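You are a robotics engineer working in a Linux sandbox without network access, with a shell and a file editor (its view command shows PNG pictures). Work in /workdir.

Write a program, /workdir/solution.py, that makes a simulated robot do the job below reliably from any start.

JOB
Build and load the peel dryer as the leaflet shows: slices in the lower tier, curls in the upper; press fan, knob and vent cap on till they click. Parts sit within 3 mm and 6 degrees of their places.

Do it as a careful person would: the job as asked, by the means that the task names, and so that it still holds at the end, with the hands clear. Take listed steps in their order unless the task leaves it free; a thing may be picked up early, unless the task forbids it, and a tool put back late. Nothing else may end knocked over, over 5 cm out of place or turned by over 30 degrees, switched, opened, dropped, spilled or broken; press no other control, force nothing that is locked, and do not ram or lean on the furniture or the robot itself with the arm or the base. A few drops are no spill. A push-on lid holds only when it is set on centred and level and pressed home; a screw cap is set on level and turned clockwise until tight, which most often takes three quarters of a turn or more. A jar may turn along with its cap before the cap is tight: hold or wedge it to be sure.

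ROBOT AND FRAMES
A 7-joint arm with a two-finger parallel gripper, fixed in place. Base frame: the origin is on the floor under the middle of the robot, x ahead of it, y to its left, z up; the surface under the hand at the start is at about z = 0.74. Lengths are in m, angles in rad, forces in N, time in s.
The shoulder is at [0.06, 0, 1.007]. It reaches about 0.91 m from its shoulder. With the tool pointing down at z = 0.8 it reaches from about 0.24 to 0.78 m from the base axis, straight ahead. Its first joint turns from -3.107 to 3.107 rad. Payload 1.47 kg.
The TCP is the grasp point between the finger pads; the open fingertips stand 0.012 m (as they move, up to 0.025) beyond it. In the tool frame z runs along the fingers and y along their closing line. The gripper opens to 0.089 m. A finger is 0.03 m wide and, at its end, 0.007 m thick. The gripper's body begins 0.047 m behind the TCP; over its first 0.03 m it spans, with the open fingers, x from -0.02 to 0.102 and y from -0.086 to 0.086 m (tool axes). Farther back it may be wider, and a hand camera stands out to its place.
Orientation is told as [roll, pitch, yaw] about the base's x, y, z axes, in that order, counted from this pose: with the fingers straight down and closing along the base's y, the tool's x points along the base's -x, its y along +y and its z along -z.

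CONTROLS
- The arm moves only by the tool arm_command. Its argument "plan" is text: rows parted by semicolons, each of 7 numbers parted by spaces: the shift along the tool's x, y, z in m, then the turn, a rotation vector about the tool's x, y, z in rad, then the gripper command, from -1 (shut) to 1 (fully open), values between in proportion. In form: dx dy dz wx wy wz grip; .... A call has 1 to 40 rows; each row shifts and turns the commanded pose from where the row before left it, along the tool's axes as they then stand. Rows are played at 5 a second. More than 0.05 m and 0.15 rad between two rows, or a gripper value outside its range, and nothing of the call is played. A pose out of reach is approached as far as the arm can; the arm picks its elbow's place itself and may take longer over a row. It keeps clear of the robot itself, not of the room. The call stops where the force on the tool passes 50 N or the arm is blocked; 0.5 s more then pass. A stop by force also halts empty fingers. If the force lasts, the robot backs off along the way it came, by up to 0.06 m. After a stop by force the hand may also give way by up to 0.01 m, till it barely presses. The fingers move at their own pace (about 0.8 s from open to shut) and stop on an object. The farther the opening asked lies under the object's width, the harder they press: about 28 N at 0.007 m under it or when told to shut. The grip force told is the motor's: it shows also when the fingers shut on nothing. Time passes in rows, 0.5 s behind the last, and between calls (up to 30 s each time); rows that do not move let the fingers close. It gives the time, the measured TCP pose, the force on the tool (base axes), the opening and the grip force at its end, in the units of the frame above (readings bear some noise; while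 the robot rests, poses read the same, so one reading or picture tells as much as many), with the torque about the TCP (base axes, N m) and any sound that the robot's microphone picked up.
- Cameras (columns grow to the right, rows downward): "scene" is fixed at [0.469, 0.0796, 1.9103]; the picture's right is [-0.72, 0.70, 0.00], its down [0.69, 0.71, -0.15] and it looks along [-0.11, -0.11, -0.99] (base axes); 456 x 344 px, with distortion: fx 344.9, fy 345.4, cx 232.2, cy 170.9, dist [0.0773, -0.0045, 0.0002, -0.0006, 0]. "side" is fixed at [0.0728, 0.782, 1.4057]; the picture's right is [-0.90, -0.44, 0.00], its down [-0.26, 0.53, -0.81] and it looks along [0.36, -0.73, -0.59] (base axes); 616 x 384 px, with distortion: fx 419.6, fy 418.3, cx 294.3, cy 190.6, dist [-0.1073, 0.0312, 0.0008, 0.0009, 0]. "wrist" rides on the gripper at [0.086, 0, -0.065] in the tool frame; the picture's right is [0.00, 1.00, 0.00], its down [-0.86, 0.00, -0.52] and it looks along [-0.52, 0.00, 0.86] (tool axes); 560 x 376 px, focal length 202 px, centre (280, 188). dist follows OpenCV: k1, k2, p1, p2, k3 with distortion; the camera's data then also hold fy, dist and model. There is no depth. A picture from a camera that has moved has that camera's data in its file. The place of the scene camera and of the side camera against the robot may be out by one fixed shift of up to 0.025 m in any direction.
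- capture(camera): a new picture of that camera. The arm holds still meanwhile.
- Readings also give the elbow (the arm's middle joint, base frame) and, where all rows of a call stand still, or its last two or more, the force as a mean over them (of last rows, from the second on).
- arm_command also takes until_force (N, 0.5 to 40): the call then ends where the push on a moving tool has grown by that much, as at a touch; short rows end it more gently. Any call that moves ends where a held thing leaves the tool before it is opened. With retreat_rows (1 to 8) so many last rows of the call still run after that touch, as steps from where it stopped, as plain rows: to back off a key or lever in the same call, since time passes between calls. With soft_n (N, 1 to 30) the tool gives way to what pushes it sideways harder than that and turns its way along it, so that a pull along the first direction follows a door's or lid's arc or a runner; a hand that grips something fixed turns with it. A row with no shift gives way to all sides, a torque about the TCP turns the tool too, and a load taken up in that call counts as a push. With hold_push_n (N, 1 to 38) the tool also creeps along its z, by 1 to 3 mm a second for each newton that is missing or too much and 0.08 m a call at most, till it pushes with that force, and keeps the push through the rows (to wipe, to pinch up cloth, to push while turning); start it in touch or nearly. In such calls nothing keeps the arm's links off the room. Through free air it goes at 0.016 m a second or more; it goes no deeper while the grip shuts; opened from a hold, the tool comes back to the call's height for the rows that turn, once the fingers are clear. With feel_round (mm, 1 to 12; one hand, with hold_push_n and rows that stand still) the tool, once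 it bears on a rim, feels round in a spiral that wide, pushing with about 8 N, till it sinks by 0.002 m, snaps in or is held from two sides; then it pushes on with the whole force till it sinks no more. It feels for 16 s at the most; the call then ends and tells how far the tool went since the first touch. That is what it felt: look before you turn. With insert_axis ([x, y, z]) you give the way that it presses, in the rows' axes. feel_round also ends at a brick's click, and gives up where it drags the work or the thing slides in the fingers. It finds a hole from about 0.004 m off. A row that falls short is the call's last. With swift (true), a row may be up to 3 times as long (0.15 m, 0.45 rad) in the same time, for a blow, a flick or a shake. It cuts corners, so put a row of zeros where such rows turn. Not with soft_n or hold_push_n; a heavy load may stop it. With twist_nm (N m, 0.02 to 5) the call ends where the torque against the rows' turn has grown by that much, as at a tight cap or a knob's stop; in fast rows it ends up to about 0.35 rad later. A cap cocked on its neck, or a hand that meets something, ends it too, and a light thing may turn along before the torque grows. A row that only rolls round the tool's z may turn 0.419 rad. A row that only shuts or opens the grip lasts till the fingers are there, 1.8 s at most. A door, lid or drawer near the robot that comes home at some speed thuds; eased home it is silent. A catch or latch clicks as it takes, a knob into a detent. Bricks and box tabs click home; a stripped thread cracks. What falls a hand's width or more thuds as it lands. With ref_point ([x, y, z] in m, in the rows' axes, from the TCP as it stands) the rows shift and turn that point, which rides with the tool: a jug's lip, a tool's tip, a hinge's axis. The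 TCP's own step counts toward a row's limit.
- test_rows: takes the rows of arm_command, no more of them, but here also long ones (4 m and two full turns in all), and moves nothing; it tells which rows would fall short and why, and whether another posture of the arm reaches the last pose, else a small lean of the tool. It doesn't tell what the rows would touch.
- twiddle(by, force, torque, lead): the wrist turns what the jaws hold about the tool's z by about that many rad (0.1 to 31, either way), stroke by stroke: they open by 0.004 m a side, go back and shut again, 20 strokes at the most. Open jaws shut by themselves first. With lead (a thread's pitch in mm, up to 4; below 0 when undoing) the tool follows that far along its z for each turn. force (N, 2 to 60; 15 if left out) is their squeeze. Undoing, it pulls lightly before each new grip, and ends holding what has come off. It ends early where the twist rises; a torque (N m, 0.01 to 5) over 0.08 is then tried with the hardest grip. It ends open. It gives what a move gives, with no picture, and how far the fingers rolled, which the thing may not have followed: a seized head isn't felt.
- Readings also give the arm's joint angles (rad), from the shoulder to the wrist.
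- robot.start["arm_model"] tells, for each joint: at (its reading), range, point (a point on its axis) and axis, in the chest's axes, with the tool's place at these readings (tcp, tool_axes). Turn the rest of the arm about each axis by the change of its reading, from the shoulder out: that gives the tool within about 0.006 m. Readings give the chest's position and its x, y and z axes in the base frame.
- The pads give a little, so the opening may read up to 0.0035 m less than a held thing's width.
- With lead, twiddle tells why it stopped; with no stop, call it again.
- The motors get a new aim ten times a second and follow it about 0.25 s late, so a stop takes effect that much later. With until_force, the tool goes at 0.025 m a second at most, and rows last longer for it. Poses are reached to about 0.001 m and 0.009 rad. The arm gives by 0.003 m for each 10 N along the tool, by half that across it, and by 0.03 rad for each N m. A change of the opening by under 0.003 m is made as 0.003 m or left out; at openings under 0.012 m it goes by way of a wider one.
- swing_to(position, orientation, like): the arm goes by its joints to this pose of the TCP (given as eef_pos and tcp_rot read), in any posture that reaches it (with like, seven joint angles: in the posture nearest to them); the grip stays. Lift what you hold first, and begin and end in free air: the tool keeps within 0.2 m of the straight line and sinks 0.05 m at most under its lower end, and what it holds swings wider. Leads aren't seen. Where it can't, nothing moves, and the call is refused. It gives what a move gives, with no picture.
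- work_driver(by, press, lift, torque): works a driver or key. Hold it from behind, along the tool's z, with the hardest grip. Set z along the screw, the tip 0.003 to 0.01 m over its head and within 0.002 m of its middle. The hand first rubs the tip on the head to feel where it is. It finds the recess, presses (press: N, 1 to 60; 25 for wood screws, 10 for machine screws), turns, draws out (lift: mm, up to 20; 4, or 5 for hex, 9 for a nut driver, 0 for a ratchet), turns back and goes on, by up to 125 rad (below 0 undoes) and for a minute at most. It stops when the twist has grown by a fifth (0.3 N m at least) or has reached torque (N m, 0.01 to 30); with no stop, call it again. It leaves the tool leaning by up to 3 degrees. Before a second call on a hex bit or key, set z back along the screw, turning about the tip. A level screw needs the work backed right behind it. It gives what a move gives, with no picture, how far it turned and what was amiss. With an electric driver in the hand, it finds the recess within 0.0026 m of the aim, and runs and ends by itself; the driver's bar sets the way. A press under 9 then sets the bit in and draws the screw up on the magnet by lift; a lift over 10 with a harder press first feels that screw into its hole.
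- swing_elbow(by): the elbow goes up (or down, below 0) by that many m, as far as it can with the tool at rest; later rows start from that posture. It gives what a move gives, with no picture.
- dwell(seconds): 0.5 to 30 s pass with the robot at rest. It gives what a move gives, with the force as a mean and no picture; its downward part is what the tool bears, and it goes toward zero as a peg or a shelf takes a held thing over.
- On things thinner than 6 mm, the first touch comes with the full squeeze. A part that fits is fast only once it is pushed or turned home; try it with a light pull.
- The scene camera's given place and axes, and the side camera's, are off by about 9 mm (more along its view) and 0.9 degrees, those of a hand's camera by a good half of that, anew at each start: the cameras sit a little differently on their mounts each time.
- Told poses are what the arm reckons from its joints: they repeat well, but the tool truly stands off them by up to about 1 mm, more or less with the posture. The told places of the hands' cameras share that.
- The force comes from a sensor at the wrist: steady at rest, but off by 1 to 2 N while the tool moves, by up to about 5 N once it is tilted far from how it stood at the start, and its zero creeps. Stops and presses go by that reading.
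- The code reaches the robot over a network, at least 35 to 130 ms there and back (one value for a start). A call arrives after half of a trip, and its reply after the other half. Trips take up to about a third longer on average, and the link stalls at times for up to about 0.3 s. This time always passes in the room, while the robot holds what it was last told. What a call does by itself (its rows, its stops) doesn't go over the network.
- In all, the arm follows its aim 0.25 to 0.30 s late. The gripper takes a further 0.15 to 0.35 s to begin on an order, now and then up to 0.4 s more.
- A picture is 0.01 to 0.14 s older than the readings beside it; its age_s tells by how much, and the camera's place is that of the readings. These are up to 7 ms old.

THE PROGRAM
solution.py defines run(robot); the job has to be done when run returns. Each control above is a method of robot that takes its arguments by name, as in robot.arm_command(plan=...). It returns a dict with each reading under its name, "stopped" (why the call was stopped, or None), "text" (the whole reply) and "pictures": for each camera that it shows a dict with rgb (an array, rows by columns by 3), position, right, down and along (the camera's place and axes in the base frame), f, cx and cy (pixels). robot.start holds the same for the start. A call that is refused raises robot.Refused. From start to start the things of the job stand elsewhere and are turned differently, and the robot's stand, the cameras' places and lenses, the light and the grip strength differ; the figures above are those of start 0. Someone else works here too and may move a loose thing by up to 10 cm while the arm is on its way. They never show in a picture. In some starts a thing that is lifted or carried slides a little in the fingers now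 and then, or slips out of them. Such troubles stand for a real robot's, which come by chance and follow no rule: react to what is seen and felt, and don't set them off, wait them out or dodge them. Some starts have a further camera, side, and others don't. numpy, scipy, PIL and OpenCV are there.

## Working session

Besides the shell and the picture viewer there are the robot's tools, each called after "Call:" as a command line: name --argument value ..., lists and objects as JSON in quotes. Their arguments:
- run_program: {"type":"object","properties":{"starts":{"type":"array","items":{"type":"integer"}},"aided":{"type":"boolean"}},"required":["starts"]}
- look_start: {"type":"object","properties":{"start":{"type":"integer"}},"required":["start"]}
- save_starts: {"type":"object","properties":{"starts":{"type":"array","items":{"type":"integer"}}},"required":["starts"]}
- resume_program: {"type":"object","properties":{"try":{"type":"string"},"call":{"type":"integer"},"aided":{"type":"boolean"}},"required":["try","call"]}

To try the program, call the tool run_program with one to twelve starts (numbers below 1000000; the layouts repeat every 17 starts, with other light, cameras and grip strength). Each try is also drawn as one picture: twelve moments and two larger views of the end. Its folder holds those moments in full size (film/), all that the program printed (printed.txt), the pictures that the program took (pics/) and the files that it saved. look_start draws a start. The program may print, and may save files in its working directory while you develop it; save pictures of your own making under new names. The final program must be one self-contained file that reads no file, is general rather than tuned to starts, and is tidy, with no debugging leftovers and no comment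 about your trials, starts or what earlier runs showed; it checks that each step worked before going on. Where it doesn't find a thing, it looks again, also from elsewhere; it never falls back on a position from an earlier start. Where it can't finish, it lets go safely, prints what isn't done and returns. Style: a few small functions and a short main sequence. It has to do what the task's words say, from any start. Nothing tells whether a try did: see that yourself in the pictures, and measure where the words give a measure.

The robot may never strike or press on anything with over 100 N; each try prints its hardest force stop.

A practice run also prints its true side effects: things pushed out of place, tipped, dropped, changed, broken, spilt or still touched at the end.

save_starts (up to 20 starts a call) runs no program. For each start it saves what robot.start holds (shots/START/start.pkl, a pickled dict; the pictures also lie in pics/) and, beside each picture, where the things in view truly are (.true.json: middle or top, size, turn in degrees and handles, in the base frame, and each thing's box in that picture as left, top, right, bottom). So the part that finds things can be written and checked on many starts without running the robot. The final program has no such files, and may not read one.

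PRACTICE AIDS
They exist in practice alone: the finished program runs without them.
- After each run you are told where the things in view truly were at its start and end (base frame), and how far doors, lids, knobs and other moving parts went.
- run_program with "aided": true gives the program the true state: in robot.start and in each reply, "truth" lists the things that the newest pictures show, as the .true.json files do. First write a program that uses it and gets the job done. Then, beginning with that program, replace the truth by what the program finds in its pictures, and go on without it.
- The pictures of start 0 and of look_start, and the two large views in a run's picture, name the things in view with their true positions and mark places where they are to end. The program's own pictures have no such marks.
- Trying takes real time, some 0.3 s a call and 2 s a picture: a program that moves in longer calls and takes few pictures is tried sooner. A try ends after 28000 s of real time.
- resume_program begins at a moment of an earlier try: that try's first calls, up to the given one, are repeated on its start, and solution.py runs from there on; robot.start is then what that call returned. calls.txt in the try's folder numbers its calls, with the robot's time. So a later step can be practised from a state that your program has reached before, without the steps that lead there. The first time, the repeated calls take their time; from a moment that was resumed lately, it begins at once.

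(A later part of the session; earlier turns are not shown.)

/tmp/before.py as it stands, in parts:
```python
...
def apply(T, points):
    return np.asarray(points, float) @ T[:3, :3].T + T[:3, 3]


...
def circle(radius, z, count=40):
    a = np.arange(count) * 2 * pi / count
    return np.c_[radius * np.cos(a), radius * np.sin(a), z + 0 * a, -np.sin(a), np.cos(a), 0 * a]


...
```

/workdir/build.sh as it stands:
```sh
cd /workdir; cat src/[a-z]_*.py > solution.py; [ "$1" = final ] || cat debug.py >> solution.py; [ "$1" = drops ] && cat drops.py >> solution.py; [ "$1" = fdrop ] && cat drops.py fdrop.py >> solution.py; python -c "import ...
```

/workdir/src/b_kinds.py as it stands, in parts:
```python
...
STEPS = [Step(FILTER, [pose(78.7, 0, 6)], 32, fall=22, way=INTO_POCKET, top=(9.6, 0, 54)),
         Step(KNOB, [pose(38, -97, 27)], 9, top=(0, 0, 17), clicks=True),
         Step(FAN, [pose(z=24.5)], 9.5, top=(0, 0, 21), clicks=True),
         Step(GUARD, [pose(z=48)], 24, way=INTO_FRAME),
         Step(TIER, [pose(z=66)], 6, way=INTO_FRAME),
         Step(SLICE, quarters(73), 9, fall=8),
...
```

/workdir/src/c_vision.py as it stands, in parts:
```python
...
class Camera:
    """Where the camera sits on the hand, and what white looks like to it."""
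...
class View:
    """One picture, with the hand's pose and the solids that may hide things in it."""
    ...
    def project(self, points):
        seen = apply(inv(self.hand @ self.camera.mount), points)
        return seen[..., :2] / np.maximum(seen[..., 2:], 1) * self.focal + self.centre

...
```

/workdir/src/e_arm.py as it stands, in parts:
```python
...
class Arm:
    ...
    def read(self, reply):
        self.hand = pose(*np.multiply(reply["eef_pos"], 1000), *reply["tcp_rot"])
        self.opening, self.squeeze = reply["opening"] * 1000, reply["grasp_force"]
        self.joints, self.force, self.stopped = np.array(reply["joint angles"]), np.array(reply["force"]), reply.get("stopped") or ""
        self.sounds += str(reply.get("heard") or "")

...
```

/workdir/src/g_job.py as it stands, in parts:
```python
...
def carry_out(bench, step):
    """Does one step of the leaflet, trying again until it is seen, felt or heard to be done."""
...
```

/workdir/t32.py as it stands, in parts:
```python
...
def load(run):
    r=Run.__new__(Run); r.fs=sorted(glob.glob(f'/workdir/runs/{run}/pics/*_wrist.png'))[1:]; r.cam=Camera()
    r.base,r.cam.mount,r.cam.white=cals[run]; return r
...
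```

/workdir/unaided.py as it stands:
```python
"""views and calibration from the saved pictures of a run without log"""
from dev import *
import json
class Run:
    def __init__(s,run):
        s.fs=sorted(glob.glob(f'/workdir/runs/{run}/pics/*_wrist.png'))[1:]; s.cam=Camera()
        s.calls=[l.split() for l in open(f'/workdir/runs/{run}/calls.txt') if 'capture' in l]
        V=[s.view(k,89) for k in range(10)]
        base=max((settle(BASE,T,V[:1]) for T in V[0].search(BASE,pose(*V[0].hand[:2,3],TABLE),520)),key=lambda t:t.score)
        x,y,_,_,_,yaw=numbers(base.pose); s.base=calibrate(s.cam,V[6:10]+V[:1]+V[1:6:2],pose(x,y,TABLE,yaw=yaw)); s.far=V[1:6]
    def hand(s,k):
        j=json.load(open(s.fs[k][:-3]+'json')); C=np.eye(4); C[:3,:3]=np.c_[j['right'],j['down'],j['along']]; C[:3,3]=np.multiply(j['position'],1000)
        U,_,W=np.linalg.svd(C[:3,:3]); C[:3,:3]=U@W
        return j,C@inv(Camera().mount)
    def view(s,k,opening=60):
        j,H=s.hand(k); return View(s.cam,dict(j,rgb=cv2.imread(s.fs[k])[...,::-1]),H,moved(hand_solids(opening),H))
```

```bash
cd /workdir && cat runs/070_start229/log.txt | cut -c1-220; sed -n 60,139p src/b_kinds.py
```

```text
  take call 0
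    grip plan [-0.0, -8.0, 75.2, 0.0, 44.0, -90.0] part [881.9, 133.6, 747.9, 0.0, 0.0, -45.2] cpu 0.2
    pic 0 call 3 t 41.7 [776.3, 29.1, 896.5, -0.2, 44.1, -135.4]
    loose [('filter', 882, 133, 748, 0, 0.84), ('curl', 671, 157, 749, 0, 0.79), ('cap', 795, 252, 748, 16, 0.78), ('curl', 731, 189, 749, 0, 0.75), ('curl', 638, 236, 748, 0, 0.74), ('knob', 902, 208, 740, 0, 0.73), ('f
      grip 24 -> 24.0 0.1
    grip plan [-0.0, -8.0, 75.2, 0.0, 44.0, -90.0] part [882.4, 132.9, 747.7, -0.0, 0.0, -44.8] cpu 0.2
    pic 1 call 7 t 47.5 [854.2, 105.1, 855.4, 0.0, 44.1, -135.0]
    grip plan [-0.0, -8.0, 75.2, 0.0, 44.0, -90.0] part [882.5, 132.7, 747.5, -0.0, 0.0, -45.0] cpu 0.1
      move (2.5,) {'until_force': 5} True left [0.6, 0.4, 0.0] F [-0.9, 0.2, 1.1]
      grip 0.0 -> 7.9 28.1
  seat_part call 11
      drift [-0.5, -0.1, -0.9] [-0.42, 0.03, 0.46, 0.01, -0.13, -0.12, 0.05]
    pic 2 call 15 t 66.0 [582.8, 298.6, 881.8, 0.1, 44.1, -126.3]
    held [-0.0, 0.0, -0.0] [0.0, 0.0, 0.0] 1.0 open 7.9 28.0 true 
    track base [0.6, -1.1, -0.1, 0.1, 0.0, 0.0] 0.88
      move (5,) {'until_force': 4} True left [0.1, 0.2, 0.2] F [-1.1, -0.1, 1.4]
    pic 3 call 18 t 69.0 [595.0, 314.4, 866.8, 0.1, 44.1, -126.3]
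    held [-0.0, 0.0, -0.0] [0.0, 0.0, 0.0] 1.0 open 7.9 27.6 true 
    track base [0.0, 0.1, -0.1, 0.0, 0.0, -0.0] 0.91
      move (1,) {'until_force': 4} True left [-0.6, 0.3, -0.3] F [-0.7, 0.2, 1.1]
      heard None stopped stopped in row 16: the force on the tool changed by as much as was asked; the commanded pose now lies on the row's line, as far along as the tool got [-0.5, -0.1, 2.1] [-0.08, -0.02, -0.06]
      move (0.5,) {'until_force': 2.5} False left [-0.6, 0.6, -7.1] F [-0.5, -0.1, 2.1]
      move (1,) {'until_force': 12} True left [-0.2, -0.3, -0.8] F [-0.3, -0.5, 3.7]
      move (1,) {'until_force': 12} True left [1.0, -1.3, -0.9] F [-1.6, 0.6, 4.2]
      move (1,) {'until_force': 12} True left [-0.0, -0.8, 0.5] F [-0.6, -0.1, 1.0]
      move (1,) {'until_force': 12} True left [0.0, -0.6, 0.3] F [-0.1, -0.3, 1.1]
      move (1,) {'until_force': 12} True left [-0.3, -0.5, -1.2] F [0.4, 0.2, 3.7]
      move (1,) {'until_force': 12} True left [-0.3, -0.6, -2.3] F [-0.2, 0.1, 5.0]
      heard None stopped stopped in row 6: the force on the tool changed by as much as was asked; the commanded pose now lies on the row's line, as far along as the tool got [0.1, 0.3, 2.4] [-0.14, -0.01, -0.09]
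      move (0.6,) {'until_force': 3} False left [-0.3, -1.0, -11.7] F [0.1, 0.3, 2.4]
      move (0.8,) {'until_force': 16} True left [-2.6, -3.9, -9.0] F [1.5, 2.7, 12.1]
    lower 0 True [-0.2, 6.2, 27.0, 0.4, -0.1, 0.0]
  let_go call 29
      grip 17 -> 16.7 0.0
  press_home call 32
      grip 0 -> 0.0 22.5
      move (5,) {'until_force': 5} True left [0.2, 0.2, 0.4] F [0.4, -0.2, -0.1]
      heard None stopped stopped in row 16: the force on the tool changed by as much as was asked; the commanded pose now lies on the row's line, as far along as the tool got [0.5, 0.2, 0.3] [-0.03, 0.08, 0.0]
      move (0.8,) {'until_force': 4} False left [-0.1, -0.1, -28.8] F [0.5, 0.2, 0.3]
      move (0.8,) {} True left [-0.2, 0.1, -1.7] F [-0.7, -0.8, 3.6]
      move (0.8,) {} True left [-0.2, -0.0, -3.2] F [-1.3, -1.7, 6.2]
      move (0.8,) {} True left [-0.7, 0.1, -4.7] F [-1.9, -1.2, 7.5]
      move (0.8,) {} True left [-0.8, 0.0, -6.2] F [-2.2, -1.4, 9.7]
      move (0.8,) {} True left [-1.2, -0.1, -7.7] F [-2.9, -1.9, 11.1]
      move (0.8,) {} True left [-1.5, -0.2, -9.1] F [-2.5, -2.4, 13.5]
      move (0.8,) {} True left [-1.8, -0.4, -10.6] F [-3.8, -3.2, 16.2]
      move (0.8,) {} True left [-2.2, -0.7, -12.1] F [-4.5, -3.8, 17.8]
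      move (0.8,) {} True left [-2.6, -0.9, -13.6] F [-3.2, -3.1, 19.8]
      move (0.8,) {} True left [-2.9, -1.3, -15.0] F [-4.0, -3.3, 21.3]
      move (0.8,) {} True left [-3.3, -1.5, -16.5] F [-4.7, -3.0, 23.3]
      move (0.8,) {} True left [-3.7, -1.8, -18.0] F [-3.4, -3.1, 24.3]
      move (0.8,) {} True left [-4.1, -2.1, -19.5] F [-5.0, -3.9, 27.3]
      move (0.8,) {} True left [-4.5, -2.5, -20.9] F [-3.1, -2.8, 27.3]
      move (0.8,) {} True left [-4.8, -2.7, -22.4] F [-4.3, -3.6, 29.9]
      move (0.8,) {} True left [-5.2, -3.1, -23.9] F [-5.0, -4.3, 31.5]
      move (0.8,) {} True left [-5.8, -3.6, -25.1] F [-4.2, -3.3, 33.1]
      move (0.8,) {} True left [-6.2, -4.0, -26.6] F [-4.8, -3.8, 34.5]
      move (0.8,) {} True left [-6.6, -4.1, -27.9] F [-4.0, -3.7, 36.3]
      move (0.8,) {} True left [-6.9, -4.4, -29.3] F [-4.2, -3.7, 37.6]
      move (0.8,) {} True left [-7.4, -4.7, -30.7] F [-6.1, -4.7, 40.8]
      grip 60 -> 59.6 0.2
  pressed False  max 40.8
    pic 4 call 63 t 143.6 [561.3, 291.0, 896.0, -0.1, 11.4, -142.4]
    pic 5 call 66 t 145.9 [628.1, 342.7, 865.8, -0.1, 11.4, -142.4]
    track base [-0.4, 0.4, 0.7, 0.1, 0.0, 0.0] 0.89
  inspect 0 built; awry [] loose [] true []

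    def __post_init__(self):
        self.outline = [*self.edges, *self.rings][0] if self.outline is None else self.outline
        self.edges, self.rings, self.fine = (np.vstack([np.zeros((0, 6)), *part]) for part in (self.edges, self.rings, self.fine))
        points = np.vstack([self.edges, self.rings])[:, :3]
        self.radius, self.bounds = norm(points[:, :2], axis=1).max(), np.vstack([points[::3], points[::3] * [1, 1, 0]])
        self.turns = [pose(yaw=yaw) for yaw in np.arange(0, 2 * pi - 0.01, self.period or pi / 12)]

    def fallen(self, upright, edges, patch, **more):
        """How the part looks in another attitude; the edges are given in its own frame."""
        rings, *edges = (np.c_[apply(upright, part[:, :3]), part[:, 3:] @ upright[:3, :3].T] for part in (self.rings, *edges))
        return Kind(f"fallen {self.name}", edges, moved(self.solids, upright), self.colour, patch, [rings],
                    share=self.share, upright=upright, **more)

    def inverted(self, height, edges, patch):
        return self.fallen(pose(z=height, roll=pi), edges, patch, favour=1.12)

    def lying(self, radius, middle, half, edges, period):
        return self.fallen(pose(-middle, 0, radius, pitch=pi / 2), edges, frame(half / 2, radius / 2, 1.8 * radius),
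                           outline=frame(half, radius, radius), period=period)


BASE = Kind("base", [np.vstack([frame(70, 70, 72), frame(64, 64, 72)]), frame(58, 58, 20.6)],
            walls(70, 64, 0, 72) + walls(64, 58, 0, 48) + [box(-70, 70, -118, -70, 0, 26), box(70, 86, -29, 29, 0, 36)],
            grey, frame(67, 67, 72), period=pi / 2)
PANEL = Kind("panel", [line((-70, -118, 26), (70, -118, 26), 30), *(line((x, -118, 26), (x, -72, 26), 10) for x in (-70, 70))],
             walls(70, 64, 0, 72), grey, np.vstack([line((-60, y, 26), (60, y, 26)) for y in (-85, -110)]))
LEAFLET = Kind("leaflet", [line((0, -210, 5), (0, 210, 5), 80), *(line((0, y, 5), (153, y, 260), 40) for y in (-210, 210))],
               [np.vstack([box(0, 200, -210, 210, 0, 260)[1:], [-0.857, 0, 0.515, -2.6]])],
               white, line((12, -200, 5), (12, 200, 5), 40), period=pi)
FILTER = Kind("filter", [frame(4, 25, 54), *(line((x, y, 14), (x, y, 54), 6) for x in (4, -4) for y in (25, -25)),
                         *(line((-3.5, y, 0), (3.5, y, 0), 7) for y in (25, -25))],
              [box(-4, 4, -25, 25, 0, 54)], yellow, frame(1.5, 21, 54), period=pi)
KNOB = Kind("knob", [circle(12.5, 17)], [drum(13, 0, 17)], orange, np.vstack([circle(3, 17), circle(8, 17)]),
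            rings=[circle(12.5, 17), circle(13.6, 0.5)])
FAN = Kind("fan", [circle(29.2, 1.5), circle(8.9, 20.7, 20)], [drum(9, 0, 20.7), drum(28, 0, 1.5)], blue, circle(20, 2))
GUARD = Kind("guard", [frame(63, 63, 3), circle(9, 15.5, 20)], [box(-63, 63, -63, 63, 0, 3), drum(9, 3, 15.5)],
             dark, frame(60, 60, 3),
             fine=[circle(3.15, 2.7, 4) + [x, y, 0, 0, 0, 0] for x, y in product((-49.5, -31.5, -13.5, 13.5, 31.5, 49.5), repeat=2)],
             period=pi / 2, tilt=0.03)
TIER = Kind("tier", [np.vstack([frame(70, 70, 40), frame(64, 64, 40)]), circle(8, 30, 20), frame(70, 70, 6)],
            walls(70, 64, 6, 40) + [box(-64, 64, -64, 64, 0, 7), box(-60, 60, -1.5, 1.5, 7, 15), box(-1.5, 1.5, -60, 60, 7, 15),
                                    drum(8, 7, 30)],
            green, frame(67, 67, 40), period=pi / 2, count=2, tilt=0.03)
SLICE = Kind("slice", [circle(22.4, 8.2)], [drum(24.5, 0, 8)], amber, np.vstack([circle(8, 8), circle(16, 8)]),
             rings=[circle(24.3, 8), circle(24.3, 0)], count=4)
CURL = Kind("curl", [circle(14.6, 20.3)], [drum(20, 0, 20.3)], orange, circle(18.5, 16),
            rings=[circle(np.sqrt(20.1 ** 2 - (z - 10.3) ** 2), z) for z in np.linspace(0, 20.6, 5)], count=4, share=0.4, tilt=0.23)
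LID = Kind("lid", [frame(70, 70, 9.5), circle(16, 22), circle(12.4, 22)], [box(-70, 70, -70, 70, 0, 9.5), drum(16, 9, 22)], white,
           circle(14.2, 22), period=pi / 2, tilt=0.03)
CAP = Kind("cap", [], [drum(19, 9, 20), drum(11.5, 0, 9)], green, circle(14.5, 20), rings=[circle(19, 17.8), circle(19, 9)])
LOOSE = [FILTER, KNOB, FAN, GUARD, TIER, SLICE, CURL, LID, CAP]
SEATED = {SLICE: Kind("slice in the tier's shade", [circle(24, 8.2)], SLICE.solids, amber, SLICE.patch), CURL: CURL}
HOLDER = [box(-10, 10, -34, 34, 0, 14)]


@dataclass
class Grip:
    """How a part is gripped.

    width: across the grip. tips: height of the fingertips on the part. offsets, spins: the shifts and turns of the
    fingers that may be used. corners: further shifts for a part that is steeply tilted.
    pinch: how far under its width the fingers shut, which is little for food.
    """
    width: float
    tips: float
    offsets: tuple = (0,)
    spins: tuple = tuple(np.arange(24) * pi / 12)
    corners: tuple = ()
    pinch: float = 8.0

    def __post_init__(self):
        self.soft = self.pinch < 4


GRIPS = {FILTER: Grip(8, 45, spins=(pi / 2, -pi / 2), corners=(21, -21)),
         KNOB: Grip(27, 5), FAN: Grip(18, 12), GUARD: Grip(18, 5), TIER: Grip(16, 17.5), LID: Grip(32, 12), CAP: Grip(38, 11),
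         SLICE: Grip(49, 1.5, (11, -11), pinch=2), CURL: Grip(39.5, 6.5, (7, -7), pinch=2)}
FALLEN = {
    FILTER: {Kind("fallen filter", [frame(27, 25, 8), frame(27, 25, 0)], [box(-27, 27, -25, 25, 0, 8)],
```

```bash
cd /workdir && cat z.py; cat > x3.py <<'EOF'
def main(b):
    carry_out(b, STEPS[0])
EOF
python resume3.py 068_start229 0 x3.py; python z.py 068_start229 12,275,230,90 13,275,230,90 14,275,150,60 17,280,190,60 21,530,290,40 23,290,160,60
```

```text
import glob,cv2,numpy as np,sys
fs=sorted(glob.glob('runs/'+sys.argv[1]+'/pics/*_wrist.png'))[1:]
ims=[]
for a in sys.argv[2:]:
    k,x,y,h=map(int,a.split(','))
    im=cv2.imread(fs[k]); s=150/h
    im=cv2.warpAffine(im,np.array([[s,0,150-s*x],[0,s,150-s*y]]),(300,300),flags=cv2.INTER_CUBIC)
    cv2.putText(im,f'p{k}',(5,16),0,.5,(0,255,255),2); ims.append(im)
while len(ims)%4: ims.append(ims[0]*0)
cv2.imwrite('o.png',np.vstack([np.hstack(ims[i:i+4]) for i in range(0,len(ims),4)]))
```

View /workdir/o.png

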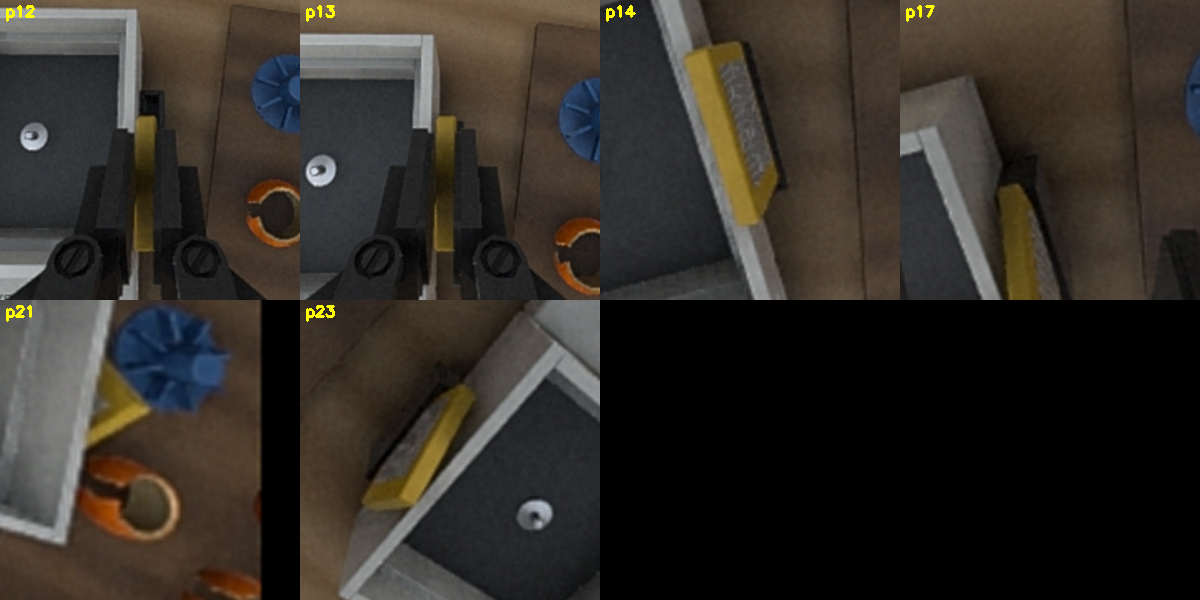

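Call:
resume_program --try "068_start229" --call 30

```text
start 229: the program ran to its end; ended at 158 s after 75 calls; force stops 0; side effects: none; picture: runs/071_start229/film.png
truly, at the start (base frame, m): peel dryer base middle [0.531, 0.344, 0.776], turned -36.0 degrees; air filter middle [0.883, 0.132, 0.775], turned -45.0 degrees; fan guard middle [0.278, 0.452, 0.756], turned -35.0 degrees; drying tier middle [0.168, 0.581, 0.768], turned -44.0 degrees; mandarin slice middle [0.565, 0.161, 0.759], turned -45.0 degrees; mandarin slice middle [0.622, 0.104, 0.759], turned -45.0 degrees; mandarin slice middle [0.678, 0.047, 0.759], turned -45.0 degrees; mandarin slice middle [0.735, -0.009, 0.759], turned -45.0 degrees; drying tier middle [0.45, 0.523, 0.768], turned -45.0 degrees; peel curl middle [0.64, 0.235, 0.759], turned -45.0 degrees; peel curl middle [0.672, 0.157, 0.759], turned -54.0 degrees; peel curl middle [0.642, -0.014, 0.759], turned 37.0 degrees; peel curl middle [0.733, 0.188, 0.759], turned -81.0 degrees; dryer lid middle [0.312, 0.668, 0.759], turned 127.0 degrees; fan middle [0.703, 0.288, 0.758], turned 168.0 degrees; vent cap middle [0.796, 0.25, 0.758], turned -4.0 degrees
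truly, at the end (base frame, m): peel dryer base middle [0.531, 0.344, 0.776], turned -36.0 degrees; air filter middle [0.601, 0.322, 0.773], turned -36.0 degrees; fan guard middle [0.278, 0.452, 0.756], turned -35.0 degrees; drying tier middle [0.168, 0.581, 0.768], turned -44.0 degrees; mandarin slice middle [0.565, 0.161, 0.759], turned -45.0 degrees; mandarin slice middle [0.622, 0.104, 0.759], turned -45.0 degrees; mandarin slice middle [0.678, 0.047, 0.759], turned -45.0 degrees; mandarin slice middle [0.735, -0.009, 0.759], turned -45.0 degrees; drying tier middle [0.45, 0.523, 0.768], turned -45.0 degrees; peel curl middle [0.64, 0.235, 0.759], turned -45.0 degrees; peel curl middle [0.672, 0.157, 0.759], turned -54.0 degrees; peel curl middle [0.642, -0.014, 0.759], turned 37.0 degrees; peel curl middle [0.733, 0.188, 0.759], turned -81.0 degrees; dryer lid middle [0.312, 0.668, 0.759], turned 127.0 degrees; fan middle [0.703, 0.288, 0.758], turned 168.0 degrees; vent cap middle [0.796, 0.25, 0.758], turned -4.0 degrees
```

```bash
cd /workdir && cat runs/071_start229/log.txt | cut -c1-150 | sed -n 8,75p; grep -h -A1 "move (1,) {'until_force': 4}" runs/*/log.txt | grep -c . ; for f in runs/*/log.txt; do grep -H -m1 "move (0.5,) {'until_force': 2.5}" $f | sed 's/log.txt: *move (0.5,) ..until_force.. 2.5.//' | cut -c6-70 | tr '\n' ' '; grep -m1 "grip plan" $f | cut -c14-55; done | grep left | tail -70
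```

```text
    pic 1 call 7 t 47.7 [854.3, 104.8, 855.4, -0.1, 44.1, -134.7]
    grip plan [0.0, -8.0, 75.2, 0.0, 44.0, -90.0] part [882.3, 132.7, 747.5, -0.0, 0.0, -45.0] cpu 0.1
      move (2.5,) {'until_force': 5} True left [0.1, -0.0, -0.9] F [-0.6, -0.1, 1.3]
      grip 0.0 -> 7.9 27.9
  seat_part call 11
      drift [0.3, -0.0, -0.8] [-0.41, 0.02, 0.45, 0.01, -0.13, -0.11, 0.05]
    pic 2 call 15 t 65.2 [582.7, 298.9, 883.3, -0.2, 43.9, -126.6]
    held [-0.0, 0.0, 0.0] [0.0, 0.0, 0.0] 1.0 open 7.9 28.0 true 
    track base [0.6, -0.8, -0.2, 0.1, 0.1, 0.0] 0.88
      move (5,) {'until_force': 4} True left [0.4, 0.3, -0.6] F [-0.7, 0.3, 1.1]
    pic 3 call 18 t 68.2 [594.9, 314.7, 868.5, -0.2, 43.9, -126.6]
    held [-0.0, 0.0, 0.0] [0.0, 0.0, 0.0] 1.0 open 7.9 28.0 true 
    track base [-0.0, -0.1, -0.0, 0.0, 0.0, -0.1] 0.91
      move (1,) {'until_force': 4} True left [-0.1, 0.7, -0.9] F [-0.9, 0.1, 1.2]
      move (0.5,) {'until_force': 2.5} True left [-0.7, 0.4, 0.5] F [-0.8, 0.3, 1.1]
      move (1,) {'until_force': 12} True left [-0.6, 0.3, 0.3] F [-0.8, 0.0, 1.3]
      move (1,) {'until_force': 12} True left [0.4, -0.7, 0.4] F [-2.2, 1.5, 1.6]
      move (1,) {'until_force': 12} True left [-0.7, 0.6, 0.5] F [-1.9, 0.9, 1.4]
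      move (1,) {'until_force': 12} True left [-1.2, 0.4, 0.5] F [-1.0, -0.1, 0.9]
      move (1,) {'until_force': 12} True left [-0.5, 0.2, -0.5] F [-1.7, 1.0, 3.2]
      move (1,) {'until_force': 12} True left [-0.6, 0.1, -1.1] F [-1.3, 0.3, 4.6]
      heard None stopped stopped in row 10: the force on the tool changed by as much as was asked; the commanded pose now lies on the row's line, as f
      move (0.6,) {'until_force': 3} False left [-0.6, 0.0, -8.2] F [-0.4, 0.7, 2.3]
      move (0.8,) {'until_force': 16} True left [-0.1, 0.1, -6.1] F [-3.6, -1.0, 9.8]
    lower 0 True [1.1, -0.0, 24.1, 0.0, -0.2, 0.1]
  let_go call 29
      grip 17 -> 16.7 0.0
  press_home call 32
      grip 0 -> 0.0 22.5
      move (5,) {'until_force': 5} True left [0.0, 0.8, 0.2] F [0.5, 0.0, 0.3]
      heard None stopped stopped in row 16: the force on the tool changed by as much as was asked; the commanded pose now lies on the row's line, as f
      move (0.8,) {'until_force': 4} False left [-0.5, 0.3, -29.0] F [0.0, -0.2, 0.9]
      move (0.8,) {} True left [-0.1, -0.1, -1.5] F [0.2, -0.1, 1.9]
      move (0.8,) {} True left [-0.3, -0.1, -2.9] F [-0.9, -1.0, 5.6]
      move (0.8,) {} True left [-0.5, -0.3, -4.3] F [-0.8, -0.5, 7.3]
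      move (0.8,) {} True left [-0.4, -1.1, -5.4] F [-1.0, -0.3, 9.6]
      move (0.8,) {} True left [-0.2, -0.8, -5.0] F [-1.1, -0.4, 9.5]
      move (0.8,) {} True left [-0.4, -1.1, -5.9] F [-0.9, -0.7, 10.0]
      move (0.8,) {} True left [-0.3, -0.8, -5.5] F [-0.9, -0.2, 10.0]
      move (0.8,) {} True left [-0.6, -1.1, -4.8] F [-0.8, -0.3, 9.4]
      move (0.8,) {} True left [-0.8, -0.8, -5.5] F [-0.9, -0.2, 10.3]
      move (0.8,) {} True left [-0.9, -1.1, -4.8] F [-1.1, -0.6, 10.0]
      move (0.8,) {} True left [-0.8, -0.9, -5.5] F [-0.8, -0.1, 9.9]
      move (0.8,) {} True left [-0.8, -0.9, -4.9] F [-0.4, 0.2, 9.9]
      move (0.8,) {} True left [-0.7, -0.8, -4.3] F [-0.5, 0.3, 9.6]
      move (0.8,) {} True left [-1.0, -1.1, -4.2] F [-0.2, 0.0, 9.9]
      move (0.8,) {} True left [-0.8, -1.0, -4.3] F [-0.2, 0.3, 9.6]
      move (0.8,) {} True left [-0.9, -0.8, -4.2] F [-0.5, 0.2, 9.5]
      move (0.8,) {} True left [-1.0, -1.0, -3.4] F [-0.8, -0.7, 9.5]
      move (0.8,) {} True left [-1.3, -0.8, -3.7] F [-0.7, -0.2, 10.0]
      move (0.8,) {} True left [-1.3, -0.8, -4.2] F [-0.5, 0.0, 9.8]
      move (0.8,) {} True left [-1.5, -1.1, -5.2] F [-0.9, -0.1, 11.0]
      move (0.8,) {} True left [-1.7, -1.3, -6.8] F [-2.6, -1.0, 14.2]
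      move (0.8,) {} True left [-2.0, -1.4, -8.3] F [-1.7, -1.2, 15.1]
      move (0.8,) {} True left [-2.2, -1.5, -9.8] F [-3.1, -2.2, 17.9]
      move (0.8,) {} True left [-2.6, -1.7, -11.3] F [-4.8, -3.2, 21.2]
      move (0.8,) {} True left [-3.0, -1.9, -12.8] F [-2.6, -2.1, 21.3]
      move (0.8,) {} True left [-3.3, -2.1, -14.3] F [-4.1, -2.8, 24.1]
      move (0.8,) {} True left [-3.8, -2.4, -15.8] F [-4.7, -3.1, 25.6]
      move (0.8,) {} True left [-4.2, -2.6, -17.3] F [-3.4, -2.7, 27.6]
      move (0.8,) {} True left [-4.6, -2.9, -18.7] F [-4.1, -3.0, 28.9]
      move (0.8,) {} True left [-5.1, -3.2, -20.2] F [-4.4, -3.7, 31.3]
      move (0.8,) {} True left [-5.5, -3.6, -21.7] F [-3.9, -2.8, 32.3]
      move (0.8,) {} True left [-5.9, -3.8, -23.2] F [-5.6, -3.6, 35.2]
      move (0.8,) {} True left [-6.4, -4.1, -24.7] F [-4.2, -2.8, 36.8]
      move (0.8,) {} True left [-6.9, -4.4, -26.2] F [-4.9, -3.3, 38.5]
      move (0.8,) {} True left [-7.4, -4.6, -27.5] F [-4.6, -3.9, 40.5]
      grip 60 -> 60.5 0.2
305
030_start104/ True left [0.9, 0.7, -1.1] F [0.4, -0.3, 2.1]  [0.0, 0.0, 71.8, -0.0, -0.0, -90.0] part 
030_start106/ True left [0.1, -1.4, 0.9] F [0.2, 0.5, -0.1]  [-0.0, 2.0, 74.0, 0.0, 10.0, -90.0] part 
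030_start110/ True left [-0.7, 0.6, -0.1] F [-0.2, -0.1, -0.9]  [-0.0, -8.0, 75.2, 0.0, 44.0, -90.0] part
030_start111/ True left [0.8, 0.7, 0.6] F [-0.4, 0.3, -0.2]  [-0.0, -0.0, 71.8, 0.0, 0.0, -90.0] part 
030_start112/ False left [1.1, 0.7, -0.5] F [0.1, -0.2, -0.3]  [0.0, -0.0, 71.8, -0.0, 0.0, -90.0] part 
030_start113/ True left [1.1, 1.5, 0.6] F [0.3, -0.1, -0.2]  [0.0, -0.0, 71.8, -0.0, 0.0, -90.0] part 
030_start114/ True left [1.9, 1.5, 0.4] F [-0.5, -0.1, -0.3]  [-0.0, -0.0, 71.8, 0.0, 0.0, -90.0] part 
030_start115/ True left [-0.3, 0.1, 1.0] F [0.0, 0.1, -0.1]  [-0.0, 1.5, 75.4, 0.0, 20.0, -90.0] part 
030_start116/ True left [-0.8, 0.8, 0.6] F [-0.4, -0.1, -0.2]  [0.0, 2.0, 74.0, -0.0, 10.0, -90.0] part 
030_start117/ True left [-0.1, 0.6, 0.2] F [-0.2, -0.2, 0.0]  [0.0, 2.0, 74.0, -0.0, 10.0, -90.0] part 
030_start118/ True left [-0.7, 0.5, -0.3] F [-0.3, 0.5, 1.7]  [0.0, -0.0, 71.8, -0.0, 0.0, -90.0] part 
031_start119/ False left [0.7, 0.4, -0.9] F [0.3, 0.2, 0.2]  [0.0, -0.0, 71.8, -0.0, 0.0, -90.0] part 
031_start120/ False left [0.4, 0.6, -0.5] F [-0.2, 0.3, 0.4]  [-0.0, -0.0, 71.8, 0.0, 0.0, -90.0] part 
031_start121/ True left [1.7, 0.1, 0.3] F [-0.1, -0.5, -0.6]  [-0.0, -0.0, 71.8, 0.0, 0.0, -90.0] part 
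031_start123/ True left [-0.5, -1.6, -0.1] F [0.2, 0.4, -0.3]  [-0.0, 2.0, 74.0, 0.0, 10.0, -90.0] part 
031_start124/ True left [0.1, 1.8, 0.0] F [0.2, 0.3, -0.5]  [-0.0, 0.0, 71.8, 0.0, -0.0, -90.0] part 
031_start125/ True left [1.1, 1.2, 1.1] F [0.2, 0.4, 0.2]  [-0.0, 0.0, 71.8, 0.0, -0.0, -90.0] part 
031_start126/ False left [0.5, 1.9, -0.8] F [0.6, 0.4, 0.7]  [-0.0, -0.0, 71.8, 0.0, 0.0, -90.0] part 
031_start127/ True left [-0.7, -0.4, 0.3] F [0.0, -0.2, -0.5]  [-0.0, -8.0, 75.2, 0.0, 44.0, -90.0] part
031_start128/ False left [0.8, 0.4, -5.0] F [-0.2, -0.1, 0.6]  [0.0, 0.0, 71.8, -0.0, -0.0, -90.0] part 
031_start129/ True left [1.4, 0.2, -0.7] F [-0.2, -0.2, 1.1]  [0.0, 0.0, 71.8, -0.0, -0.0, -90.0] part 
031_start130/ True left [1.3, 1.1, 0.1] F [0.2, -0.3, 0.0]  [0.0, 0.0, 71.8, -0.0, -0.0, -90.0] part 
035_start131/ True left [1.0, 0.7, -0.1] F [0.6, 0.2, -0.5]  [-0.0, 0.0, 71.8, 0.0, -0.0, -90.0] part 
035_start133/ True left [-1.5, 0.3, 0.8] F [0.3, 0.0, 0.4]  [0.0, 2.0, 74.0, -0.0, 10.0, -90.0] part 
035_start134/ False left [1.6, -0.3, -4.0] F [-0.4, 0.1, 0.6]  [-0.0, 2.0, 74.0, 0.0, 10.0, -90.0] part 
035_start135/ True left [1.6, 0.4, 0.1] F [0.0, -0.7, 0.5]  [0.0, -0.0, 71.8, -0.0, 0.0, -90.0] part 
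035_start136/ True left [1.5, -0.4, -0.5] F [0.4, -0.1, 1.4]  [-0.0, 0.0, 71.8, 0.0, -0.0, -90.0] part 
035_start137/ False left [-1.1, -0.7, -1.7] F [0.2, -0.3, 0.1]  [-0.0, 0.0, 71.8, 0.0, -0.0, -90.0] part 
036_start132/ True left [0.1, 1.3, 0.3] F [-0.5, -0.4, 0.3]  [0.0, -0.0, 71.8, 0.0, -0.0, 90.0] part [
037_start124/ False left [0.5, 1.6, -2.5] F [0.1, 0.4, 0.0]  [0.0, 0.0, 71.8, -0.0, -0.0, -90.0] part 
037_start125/ True left [0.9, 0.8, 0.6] F [0.3, -0.1, -0.2]  [-0.0, -0.0, 71.8, 0.0, 0.0, -90.0] part 
037_start126/ True left [-0.7, 1.5, 0.3] F [0.4, 0.2, 0.0]  [-0.0, 0.0, 71.8, 0.0, -0.0, -90.0] part 
037_start128/ True left [1.4, 0.4, 0.8] F [0.0, -0.1, -0.1]  [-0.0, -0.0, 71.8, 0.0, 0.0, -90.0] part 
037_start139/ True left [1.6, 0.6, 0.2] F [-0.3, 0.1, -0.1]  [-0.0, 0.0, 71.8, 0.0, -0.0, -90.0] part 
037_start140/ False left [0.4, -0.6, -0.8] F [0.5, -0.2, 1.4]  [-0.0, 2.0, 74.0, 0.0, 10.0, -90.0] part 
037_start141/ True left [0.3, 1.4, 0.8] F [-0.3, -0.1, 0.5]  [-0.0, 0.0, 71.8, 0.0, -0.0, -90.0] part 
037_start142/ True left [2.4, 0.8, 1.2] F [-0.4, 0.8, -0.6]  [0.0, 0.0, 71.8, -0.0, -0.0, -90.0] part 
037_start143/ True left [0.4, 0.6, -0.1] F [0.4, 0.1, 0.2]  [-0.0, -0.0, 71.8, 0.0, 0.0, -90.0] part 
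037_start144/ True left [-0.6, 0.0, 0.6] F [-0.7, -2.0, -1.6]  [0.0, -8.0, 75.2, -0.0, 44.0, -90.0] part
037_start145/ True left [0.9, 1.0, 0.1] F [0.0, 0.2, -0.5]  [-0.0, -0.0, 71.8, 0.0, 0.0, -90.0] part 
037_start146/ True left [0.9, 0.3, -0.1] F [-0.3, 0.2, 1.7]  [0.0, -0.0, 71.8, -0.0, 0.0, -90.0] part 
042_start147/ True left [1.8, 0.0, -0.3] F [0.0, 0.1, 1.1]  [0.0, -0.0, 71.8, -0.0, 0.0, -90.0] part 
042_start148/ True left [1.2, 0.8, 0.2] F [0.4, -0.1, 0.3]  [-0.0, 0.0, 71.8, 0.0, -0.0, -90.0] part 
042_start149/ False left [-0.8, 0.3, -2.4] F [0.1, 0.0, 0.9]  [-0.0, 1.5, 75.4, 0.0, 20.0, -90.0] part 
042_start150/ True left [-1.0, 0.0, 0.1] F [-0.3, 0.4, -0.4]  [-0.0, 2.0, 74.0, 0.0, 10.0, -90.0] part 
042_start151/ True left [0.7, 1.4, 0.3] F [-0.1, -0.3, 0.0]  [-0.0, -0.0, 71.8, 0.0, 0.0, -90.0] part 
042_start152/ False left [1.1, -0.1, -1.3] F [0.3, -0.3, 0.1]  [-0.0, -0.0, 71.8, 0.0, 0.0, -90.0] part 
042_start153/ False left [-0.5, 0.5, -2.1] F [-0.2, 0.3, -0.1]  [-0.0, 0.0, 71.8, 0.0, -0.0, -90.0] part 
042_start154/ True left [-1.1, 0.1, 0.9] F [-0.1, -0.1, -0.4]  [-0.0, 0.0, 71.8, 0.0, -0.0, -90.0] part 
042_start155/ True left [0.6, 0.4, 0.2] F [0.3, 0.0, 0.0]  [-0.0, -0.0, 71.8, 0.0, 0.0, -90.0] part 
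042_start156/ True left [0.5, 0.4, 1.0] F [-0.4, 0.0, -0.2]  [0.0, 0.0, 71.8, -0.0, -0.0, -90.0] part 
042_start157/ True left [0.3, -1.3, 0.7] F [0.0, 0.8, 0.5]  [0.0, 2.0, 74.0, -0.0, 10.0, -90.0] part 
042_start158/ True left [0.3, 1.5, 0.5] F [0.6, 0.4, 0.0]  [0.0, 0.0, 71.8, -0.0, -0.0, -90.0] part 
044_start159/ True left [1.0, 0.5, 0.6] F [0.1, 0.0, -0.3]  [0.0, 0.0, 71.8, -0.0, -0.0, -90.0] part 
044_start160/ True left [-0.3, 1.2, -0.0] F [0.0, 0.4, -0.1]  [-0.0, -0.0, 71.8, 0.0, 0.0, -90.0] part 
044_start161/ True left [-0.1, -0.0, 0.1] F [0.3, -0.2, -0.1]  [-0.0, -8.0, 75.2, 0.0, 44.0, -90.0] part
044_start162/ True left [-0.8, 0.9, -0.0] F [-0.1, 0.3, -0.1]  [0.0, -0.0, 71.8, -0.0, 0.0, -90.0] part 
044_start163/ True left [1.2, 0.7, 0.8] F [-0.1, 0.5, 0.1]  [-0.0, 0.0, 71.8, 0.0, -0.0, -90.0] part 
044_start164/ True left [1.1, 0.5, -0.2] F [0.3, 0.2, 0.3]  [-0.0, 0.0, 71.8, 0.0, -0.0, -90.0] part 
044_start165/ True left [1.4, 0.2, -0.1] F [0.3, -0.1, -0.1]  [0.0, 0.0, 71.8, -0.0, -0.0, -90.0] part 
044_start166/ True left [-1.1, -0.0, 0.5] F [-1.0, 0.7, 0.2]  [0.0, 1.5, 75.4, -0.0, 20.0, -90.0] part 
044_start167/ True left [-0.4, 1.0, 0.5] F [-0.1, -0.1, 0.3]  [-0.0, 2.0, 74.0, 0.0, 10.0, -90.0] part 
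044_start168/ False left [0.8, 0.6, -5.9] F [-0.2, -0.2, 0.4]  [0.0, 0.0, 71.8, -0.0, -0.0, -90.0] part 
044_start169/ True left [1.2, 0.5, -0.3] F [0.0, -0.4, 1.2]  [-0.0, 0.0, 71.8, 0.0, -0.0, -90.0] part 
044_start170/ True left [-0.8, 1.1, 0.1] F [0.9, 0.1, -0.4]  [0.0, -0.0, 71.8, -0.0, 0.0, -90.0] part 
048_start192/ True left [0.0, 0.8, 0.6] F [-0.5, 0.0, 0.2]  [-0.0, -0.0, 71.8, 0.0, 0.0, -90.0] part 
052_start189/ True left [1.5, -0.0, 0.2] F [0.0, 0.0, -0.1]  [-0.0, -0.0, 71.8, 0.0, 0.0, -90.0] part 
052_start192/ True left [-1.0, -0.1, 0.1] F [-0.4, 0.1, 0.5]  [-0.0, -0.0, 71.8, 0.0, 0.0, -90.0] part 
070_start229/ False left [-0.6, 0.6, -7.1] F [-0.5, -0.1, 2.1]  [-0.0, -8.0, 75.2, 0.0, 44.0, -90.0] part
071_start229/ True left [-0.7, 0.4, 0.5] F [-0.8, 0.3, 1.1]  [-0.0, -8.0, 75.2, 0.0, 44.0, -90.0] part
```

```bash
cd /workdir && cat > t33.py <<'EOF'
import pickle,sys,glob
exec(open('lib.py').read()) if False else None
from unaided import *
ims=[]
for run,k in [(a.split(',')[0],int(a.split(',')[1])) for a in sys.argv[1:]]:
    L=pickle.load(open(f'runs/{run}/log.pkl','rb'))
    if k<0: k=[i for i,e in enumerate(L) if e['held'] and e['held'][0]=='filter'][1]
    e=L[k]; cam=Camera(); cam.mount,cam.white=e['mount'],e['white']
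    v=View(cam,dict(rgb=e['rgb'],f=e['f'],cx=e['cx'],cy=e['cy']),e['hand'],[])
    im=cv2.cvtColor(e['rgb'],cv2.COLOR_RGB2BGR); s=3
    im=cv2.resize(im,None,fx=s,fy=s,interpolation=cv2.INTER_CUBIC)
    T=e['hand']@e['held'][1]
    for z,c in ((0,(0,0,255)),(54,(0,255,0))):
        for p in v.project(apply(T,[[x,y,z] for x in(4,-4) for y in (25,-25)])): cv2.circle(im,tuple(((p+.5)*s).astype(int)),2,c,-1)
    im=im[140*s:376*s,240*s:320*s].copy(); cv2.putText(im,run,(5,16),0,.5,(0,255,255),1); ims.append(im)
cv2.imwrite('o.png',np.hstack(ims))
EOF
ls runs/044_start168 runs/031_start128; python t33.py 070_start229,-1 071_start229,-1 044_start168,-1 044_start169,-1 031_start128,-1 042_start149,-1; sed -n 1,203p src/c_vision.py | head -150
```

```text
runs/031_start128:
calls.txt
film.png
log.txt
printed.txt
solution.py

runs/044_start168:
calls.txt
film
film.png
log.pkl
log.txt
pics
printed.txt
solution.py


# ---------------------------------------------------------------- seeing

FAINT = 0.3
SURE = 0.45
TRUST = 0.75


class Camera:
    """Where the camera sits on the hand, and what white looks like to it."""
    def __init__(self):
        self.mount = pose(-86.35, 0, 64.45, pitch=radians(-31.15)) @ pose(roll=pi, yaw=pi / 2)
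        self.white = np.full(3, 0.7, np.float32)


@dataclass(eq=False)
class Thing:
    kind: Kind
    pose: np.ndarray
    score: float = 1.0

    def solids(self):
        return moved(self.kind.solids, self.pose)


def sample(image, uv):
    uv = uv.astype(np.float32)
    return cv2.remap(image, uv[..., 0], uv[..., 1], cv2.INTER_CUBIC, borderMode=cv2.BORDER_REPLICATE)


def grain(image, faint=0.12):
    """Per pixel, the cosine and sine of twice the edge's direction, fading where the edge is faint."""
    soft = cv2.GaussianBlur(np.log(np.maximum(image, 0) + 0.1), (0, 0), 0.6)
    gx, gy = cv2.Sobel(soft, -1, 1, 0, scale=0.25), cv2.Sobel(soft, -1, 0, 1, scale=0.25)
    xx, xy, yy = (gx * gx).sum(-1), (gx * gy).sum(-1), (gy * gy).sum(-1)
    return np.dstack([yy - xx, -2 * xy]) / (xx + yy + faint ** 2)[..., None]


def doubled(direction):
    angle = 2 * np.arctan2(direction[:, 1], direction[:, 0])
    return np.c_[np.cos(angle), np.sin(angle)]


class View:
    """One picture, with the hand's pose and the solids that may hide things in it."""
    def __init__(self, camera, picture, hand, solids):
        self.camera, self.hand, self.solids = camera, hand, solids
        self.image = picture["rgb"].astype(np.float32) / 255
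        self.focal, self.centre = picture["f"], np.array([picture["cx"], picture["cy"]])
        self.light, self.grain = self.image ** 2.2, grain(self.image)

    def behind(self, solids):
        view = copy(self)
        view.solids = self.solids + solids
        return view

    def in_hand(self, solids):
        view = copy(self)
        view.hand, view.solids = np.eye(4), solids
        return view

    def project(self, points):
        seen = apply(inv(self.hand @ self.camera.mount), points)
        return seen[..., :2] / np.maximum(seen[..., 2:], 1) * self.focal + self.centre

    def inside(self, uv):
        return ((uv > 4) & (uv < np.array(self.image.shape[1::-1]) - 5)).all(axis=-1)

    def colours(self, points):
        return sample(self.image, self.project(points)) / self.camera.white

    def sees(self, points, solids=()):
        eye = (self.hand @ self.camera.mount)[:3, 3]
        return self.inside(self.project(points)) & ~hidden(points, eye, [*self.solids, *solids])

    def shows(self, kind, T):
        """What share of the part's outline is in sight."""
        return self.sees(apply(T, kind.outline[:, :3])).mean()

    def tints(self, colour, points):
        """For each of the points that is in sight, whether it has the colour."""
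        return colour(*self.colours(points[None])[0].T)[self.sees(points)]

    def trace(self, kind, T):
        """The edge points of a part at T that are in sight, their pixels and their directions."""
        edges = np.vstack([kind.edges, kind.fine]) if distance(T, self.hand) < 270 else kind.edges
        edges = edges[self.sees(apply(T, edges[:, :3]), moved(kind.solids, T))]
        if len(kind.rings):
            pixels = self.project(apply(T, kind.rings[:, :3])).astype(np.float32)
            hull = kind.rings[cv2.convexHull(pixels, returnPoints=False)[:, 0], :3]
            way = np.r_[0, np.cumsum(norm(np.diff(hull, axis=0, append=hull[:1]), axis=1))]
            stops = np.arange(40) * way[-1] / 40
            here, ahead, behind = (np.array([np.interp(stops + shift, way[:-1], c, period=way[-1]) for c in hull.T]).T
                                   for shift in (0, 1.5, -1.5))
            edges = np.vstack([edges, np.c_[here, ahead - behind][self.sees(apply(T, here))]])
        uv = self.project(apply(T, edges[:, :3]))
        along = self.project(apply(T, edges[:, :3] + 0.1 * edges[:, 3:])) - uv
        return edges[:, :3], uv, along / (norm(along, axis=1, keepdims=True) + 1e-9)

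    def marks(self, kind, T, window):
        """Edge points of the part, the picture's strongest edge near each, and that edge's normal."""
        points, uv, along = self.trace(kind, T)
        across, steps = along[:, ::-1] * [1, -1], np.arange(-window - 1, window + 1.1, 0.25)
        if not len(uv):
            return points, uv, across
        probe = uv[:, None] + steps[:, None] * across[:, None]
        profile = sum(sample(self.light, probe + k * along[:, None]) for k in (-1, 0, 1)) / 3
        contrast = norm(profile[:, 6:] - profile[:, :-6], axis=-1)
        middle = contrast[:, 1:-1]
        peaks = np.where((middle >= contrast[:, 2:]) & (middle > contrast[:, :-2]), middle, 0)
        best = (peaks * np.exp(-(steps[4:-4] / window) ** 2)).argmax(axis=1)
        rows = np.arange(len(uv))
        a, b, c = (contrast[rows, best + k] for k in range(3))
        shift = steps[best + 4] + 0.125 * (a - c) / np.minimum(a - 2 * b + c, -1e-6)
        ok = peaks[rows, best] > 0.1 * profile.mean(axis=(1, 2))
        return points[ok], (uv + shift[:, None] * across)[ok], across[ok]

    def search(self, kind, T, span):
        """Likely poses of a part within span of T, in T's plane, the best first."""
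        cell = 1.0 if span + kind.radius < 100 else max(2.0, kind.radius / 55)
        size = int(kind.radius / cell) + 2
        axis = np.arange(-int(span / cell) - size, int(span / cell) + size + 1) * cell
        grid = apply(T, np.dstack([*np.meshgrid(axis, axis), np.full((len(axis),) * 2, kind.outline[0, 2])]))
        flat, valid = self.colours(grid), self.inside(self.project(grid))
        layers = [*np.moveaxis(grain(flat) * valid[..., None], -1, 0), kind.colour(*np.moveaxis(flat, -1, 0)) & valid]

        def response(layer, points, weights):
            kernel = np.zeros((2 * size + 1,) * 2, np.float32)
            np.add.at(kernel, tuple(np.rint(points[:, 1::-1] / cell).astype(int).T + size), weights / len(points))
            return cv2.filter2D(layer.astype(np.float32), -1, kernel, borderType=cv2.BORDER_CONSTANT)

        yaws, scores = np.arange(-kind.period / 2, kind.period / 2 + 1e-6, 2.5 * cell / kind.radius), []
        for yaw in yaws:
            turn = pose(yaw=yaw)
            points, weights = apply(turn, kind.outline[:, :3]), doubled(apply(turn, kind.outline[:, 3:]))
            shape = response(layers[0], points, weights[:, 0]) + response(layers[1], points, weights[:, 1])
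            scores.append(shape * np.minimum(0.15 + 2 * response(layers[2], apply(turn, kind.patch[:, :3]), 1), 1))
        best, found = np.max(scores, axis=0), []
        best[np.hypot(*np.meshgrid(axis, axis)) > span] = 0
        while len(found) < kind.count + 2 and best.max() > 0.15:
            row, column = np.unravel_index(best.argmax(), best.shape)
            found.append(T @ pose(axis[column], axis[row], yaw=yaws[np.argmax([s[row, column] for s in scores])]))
            cv2.circle(best, (int(column), int(row)), size, 0, -1)
        return found


def fit(kind, T, views, slack):
    """Settles a part's pose on its edges; slack tells how far each of the six numbers may be out."""
    x, slack = np.zeros(6), np.asarray(slack, float) + 1e-9Traceback (most recent call last):
  File "/workdir/t33.py", line 6, in <module>
    L=pickle.load(open(f'runs/{run}/log.pkl','rb'))
                  ~~~~^^^^^^^^^^^^^^^^^^^^^^^^^^^^
FileNotFoundError: [Errno 2] No such file or directory: 'runs/031_start128/log.pkl'
```

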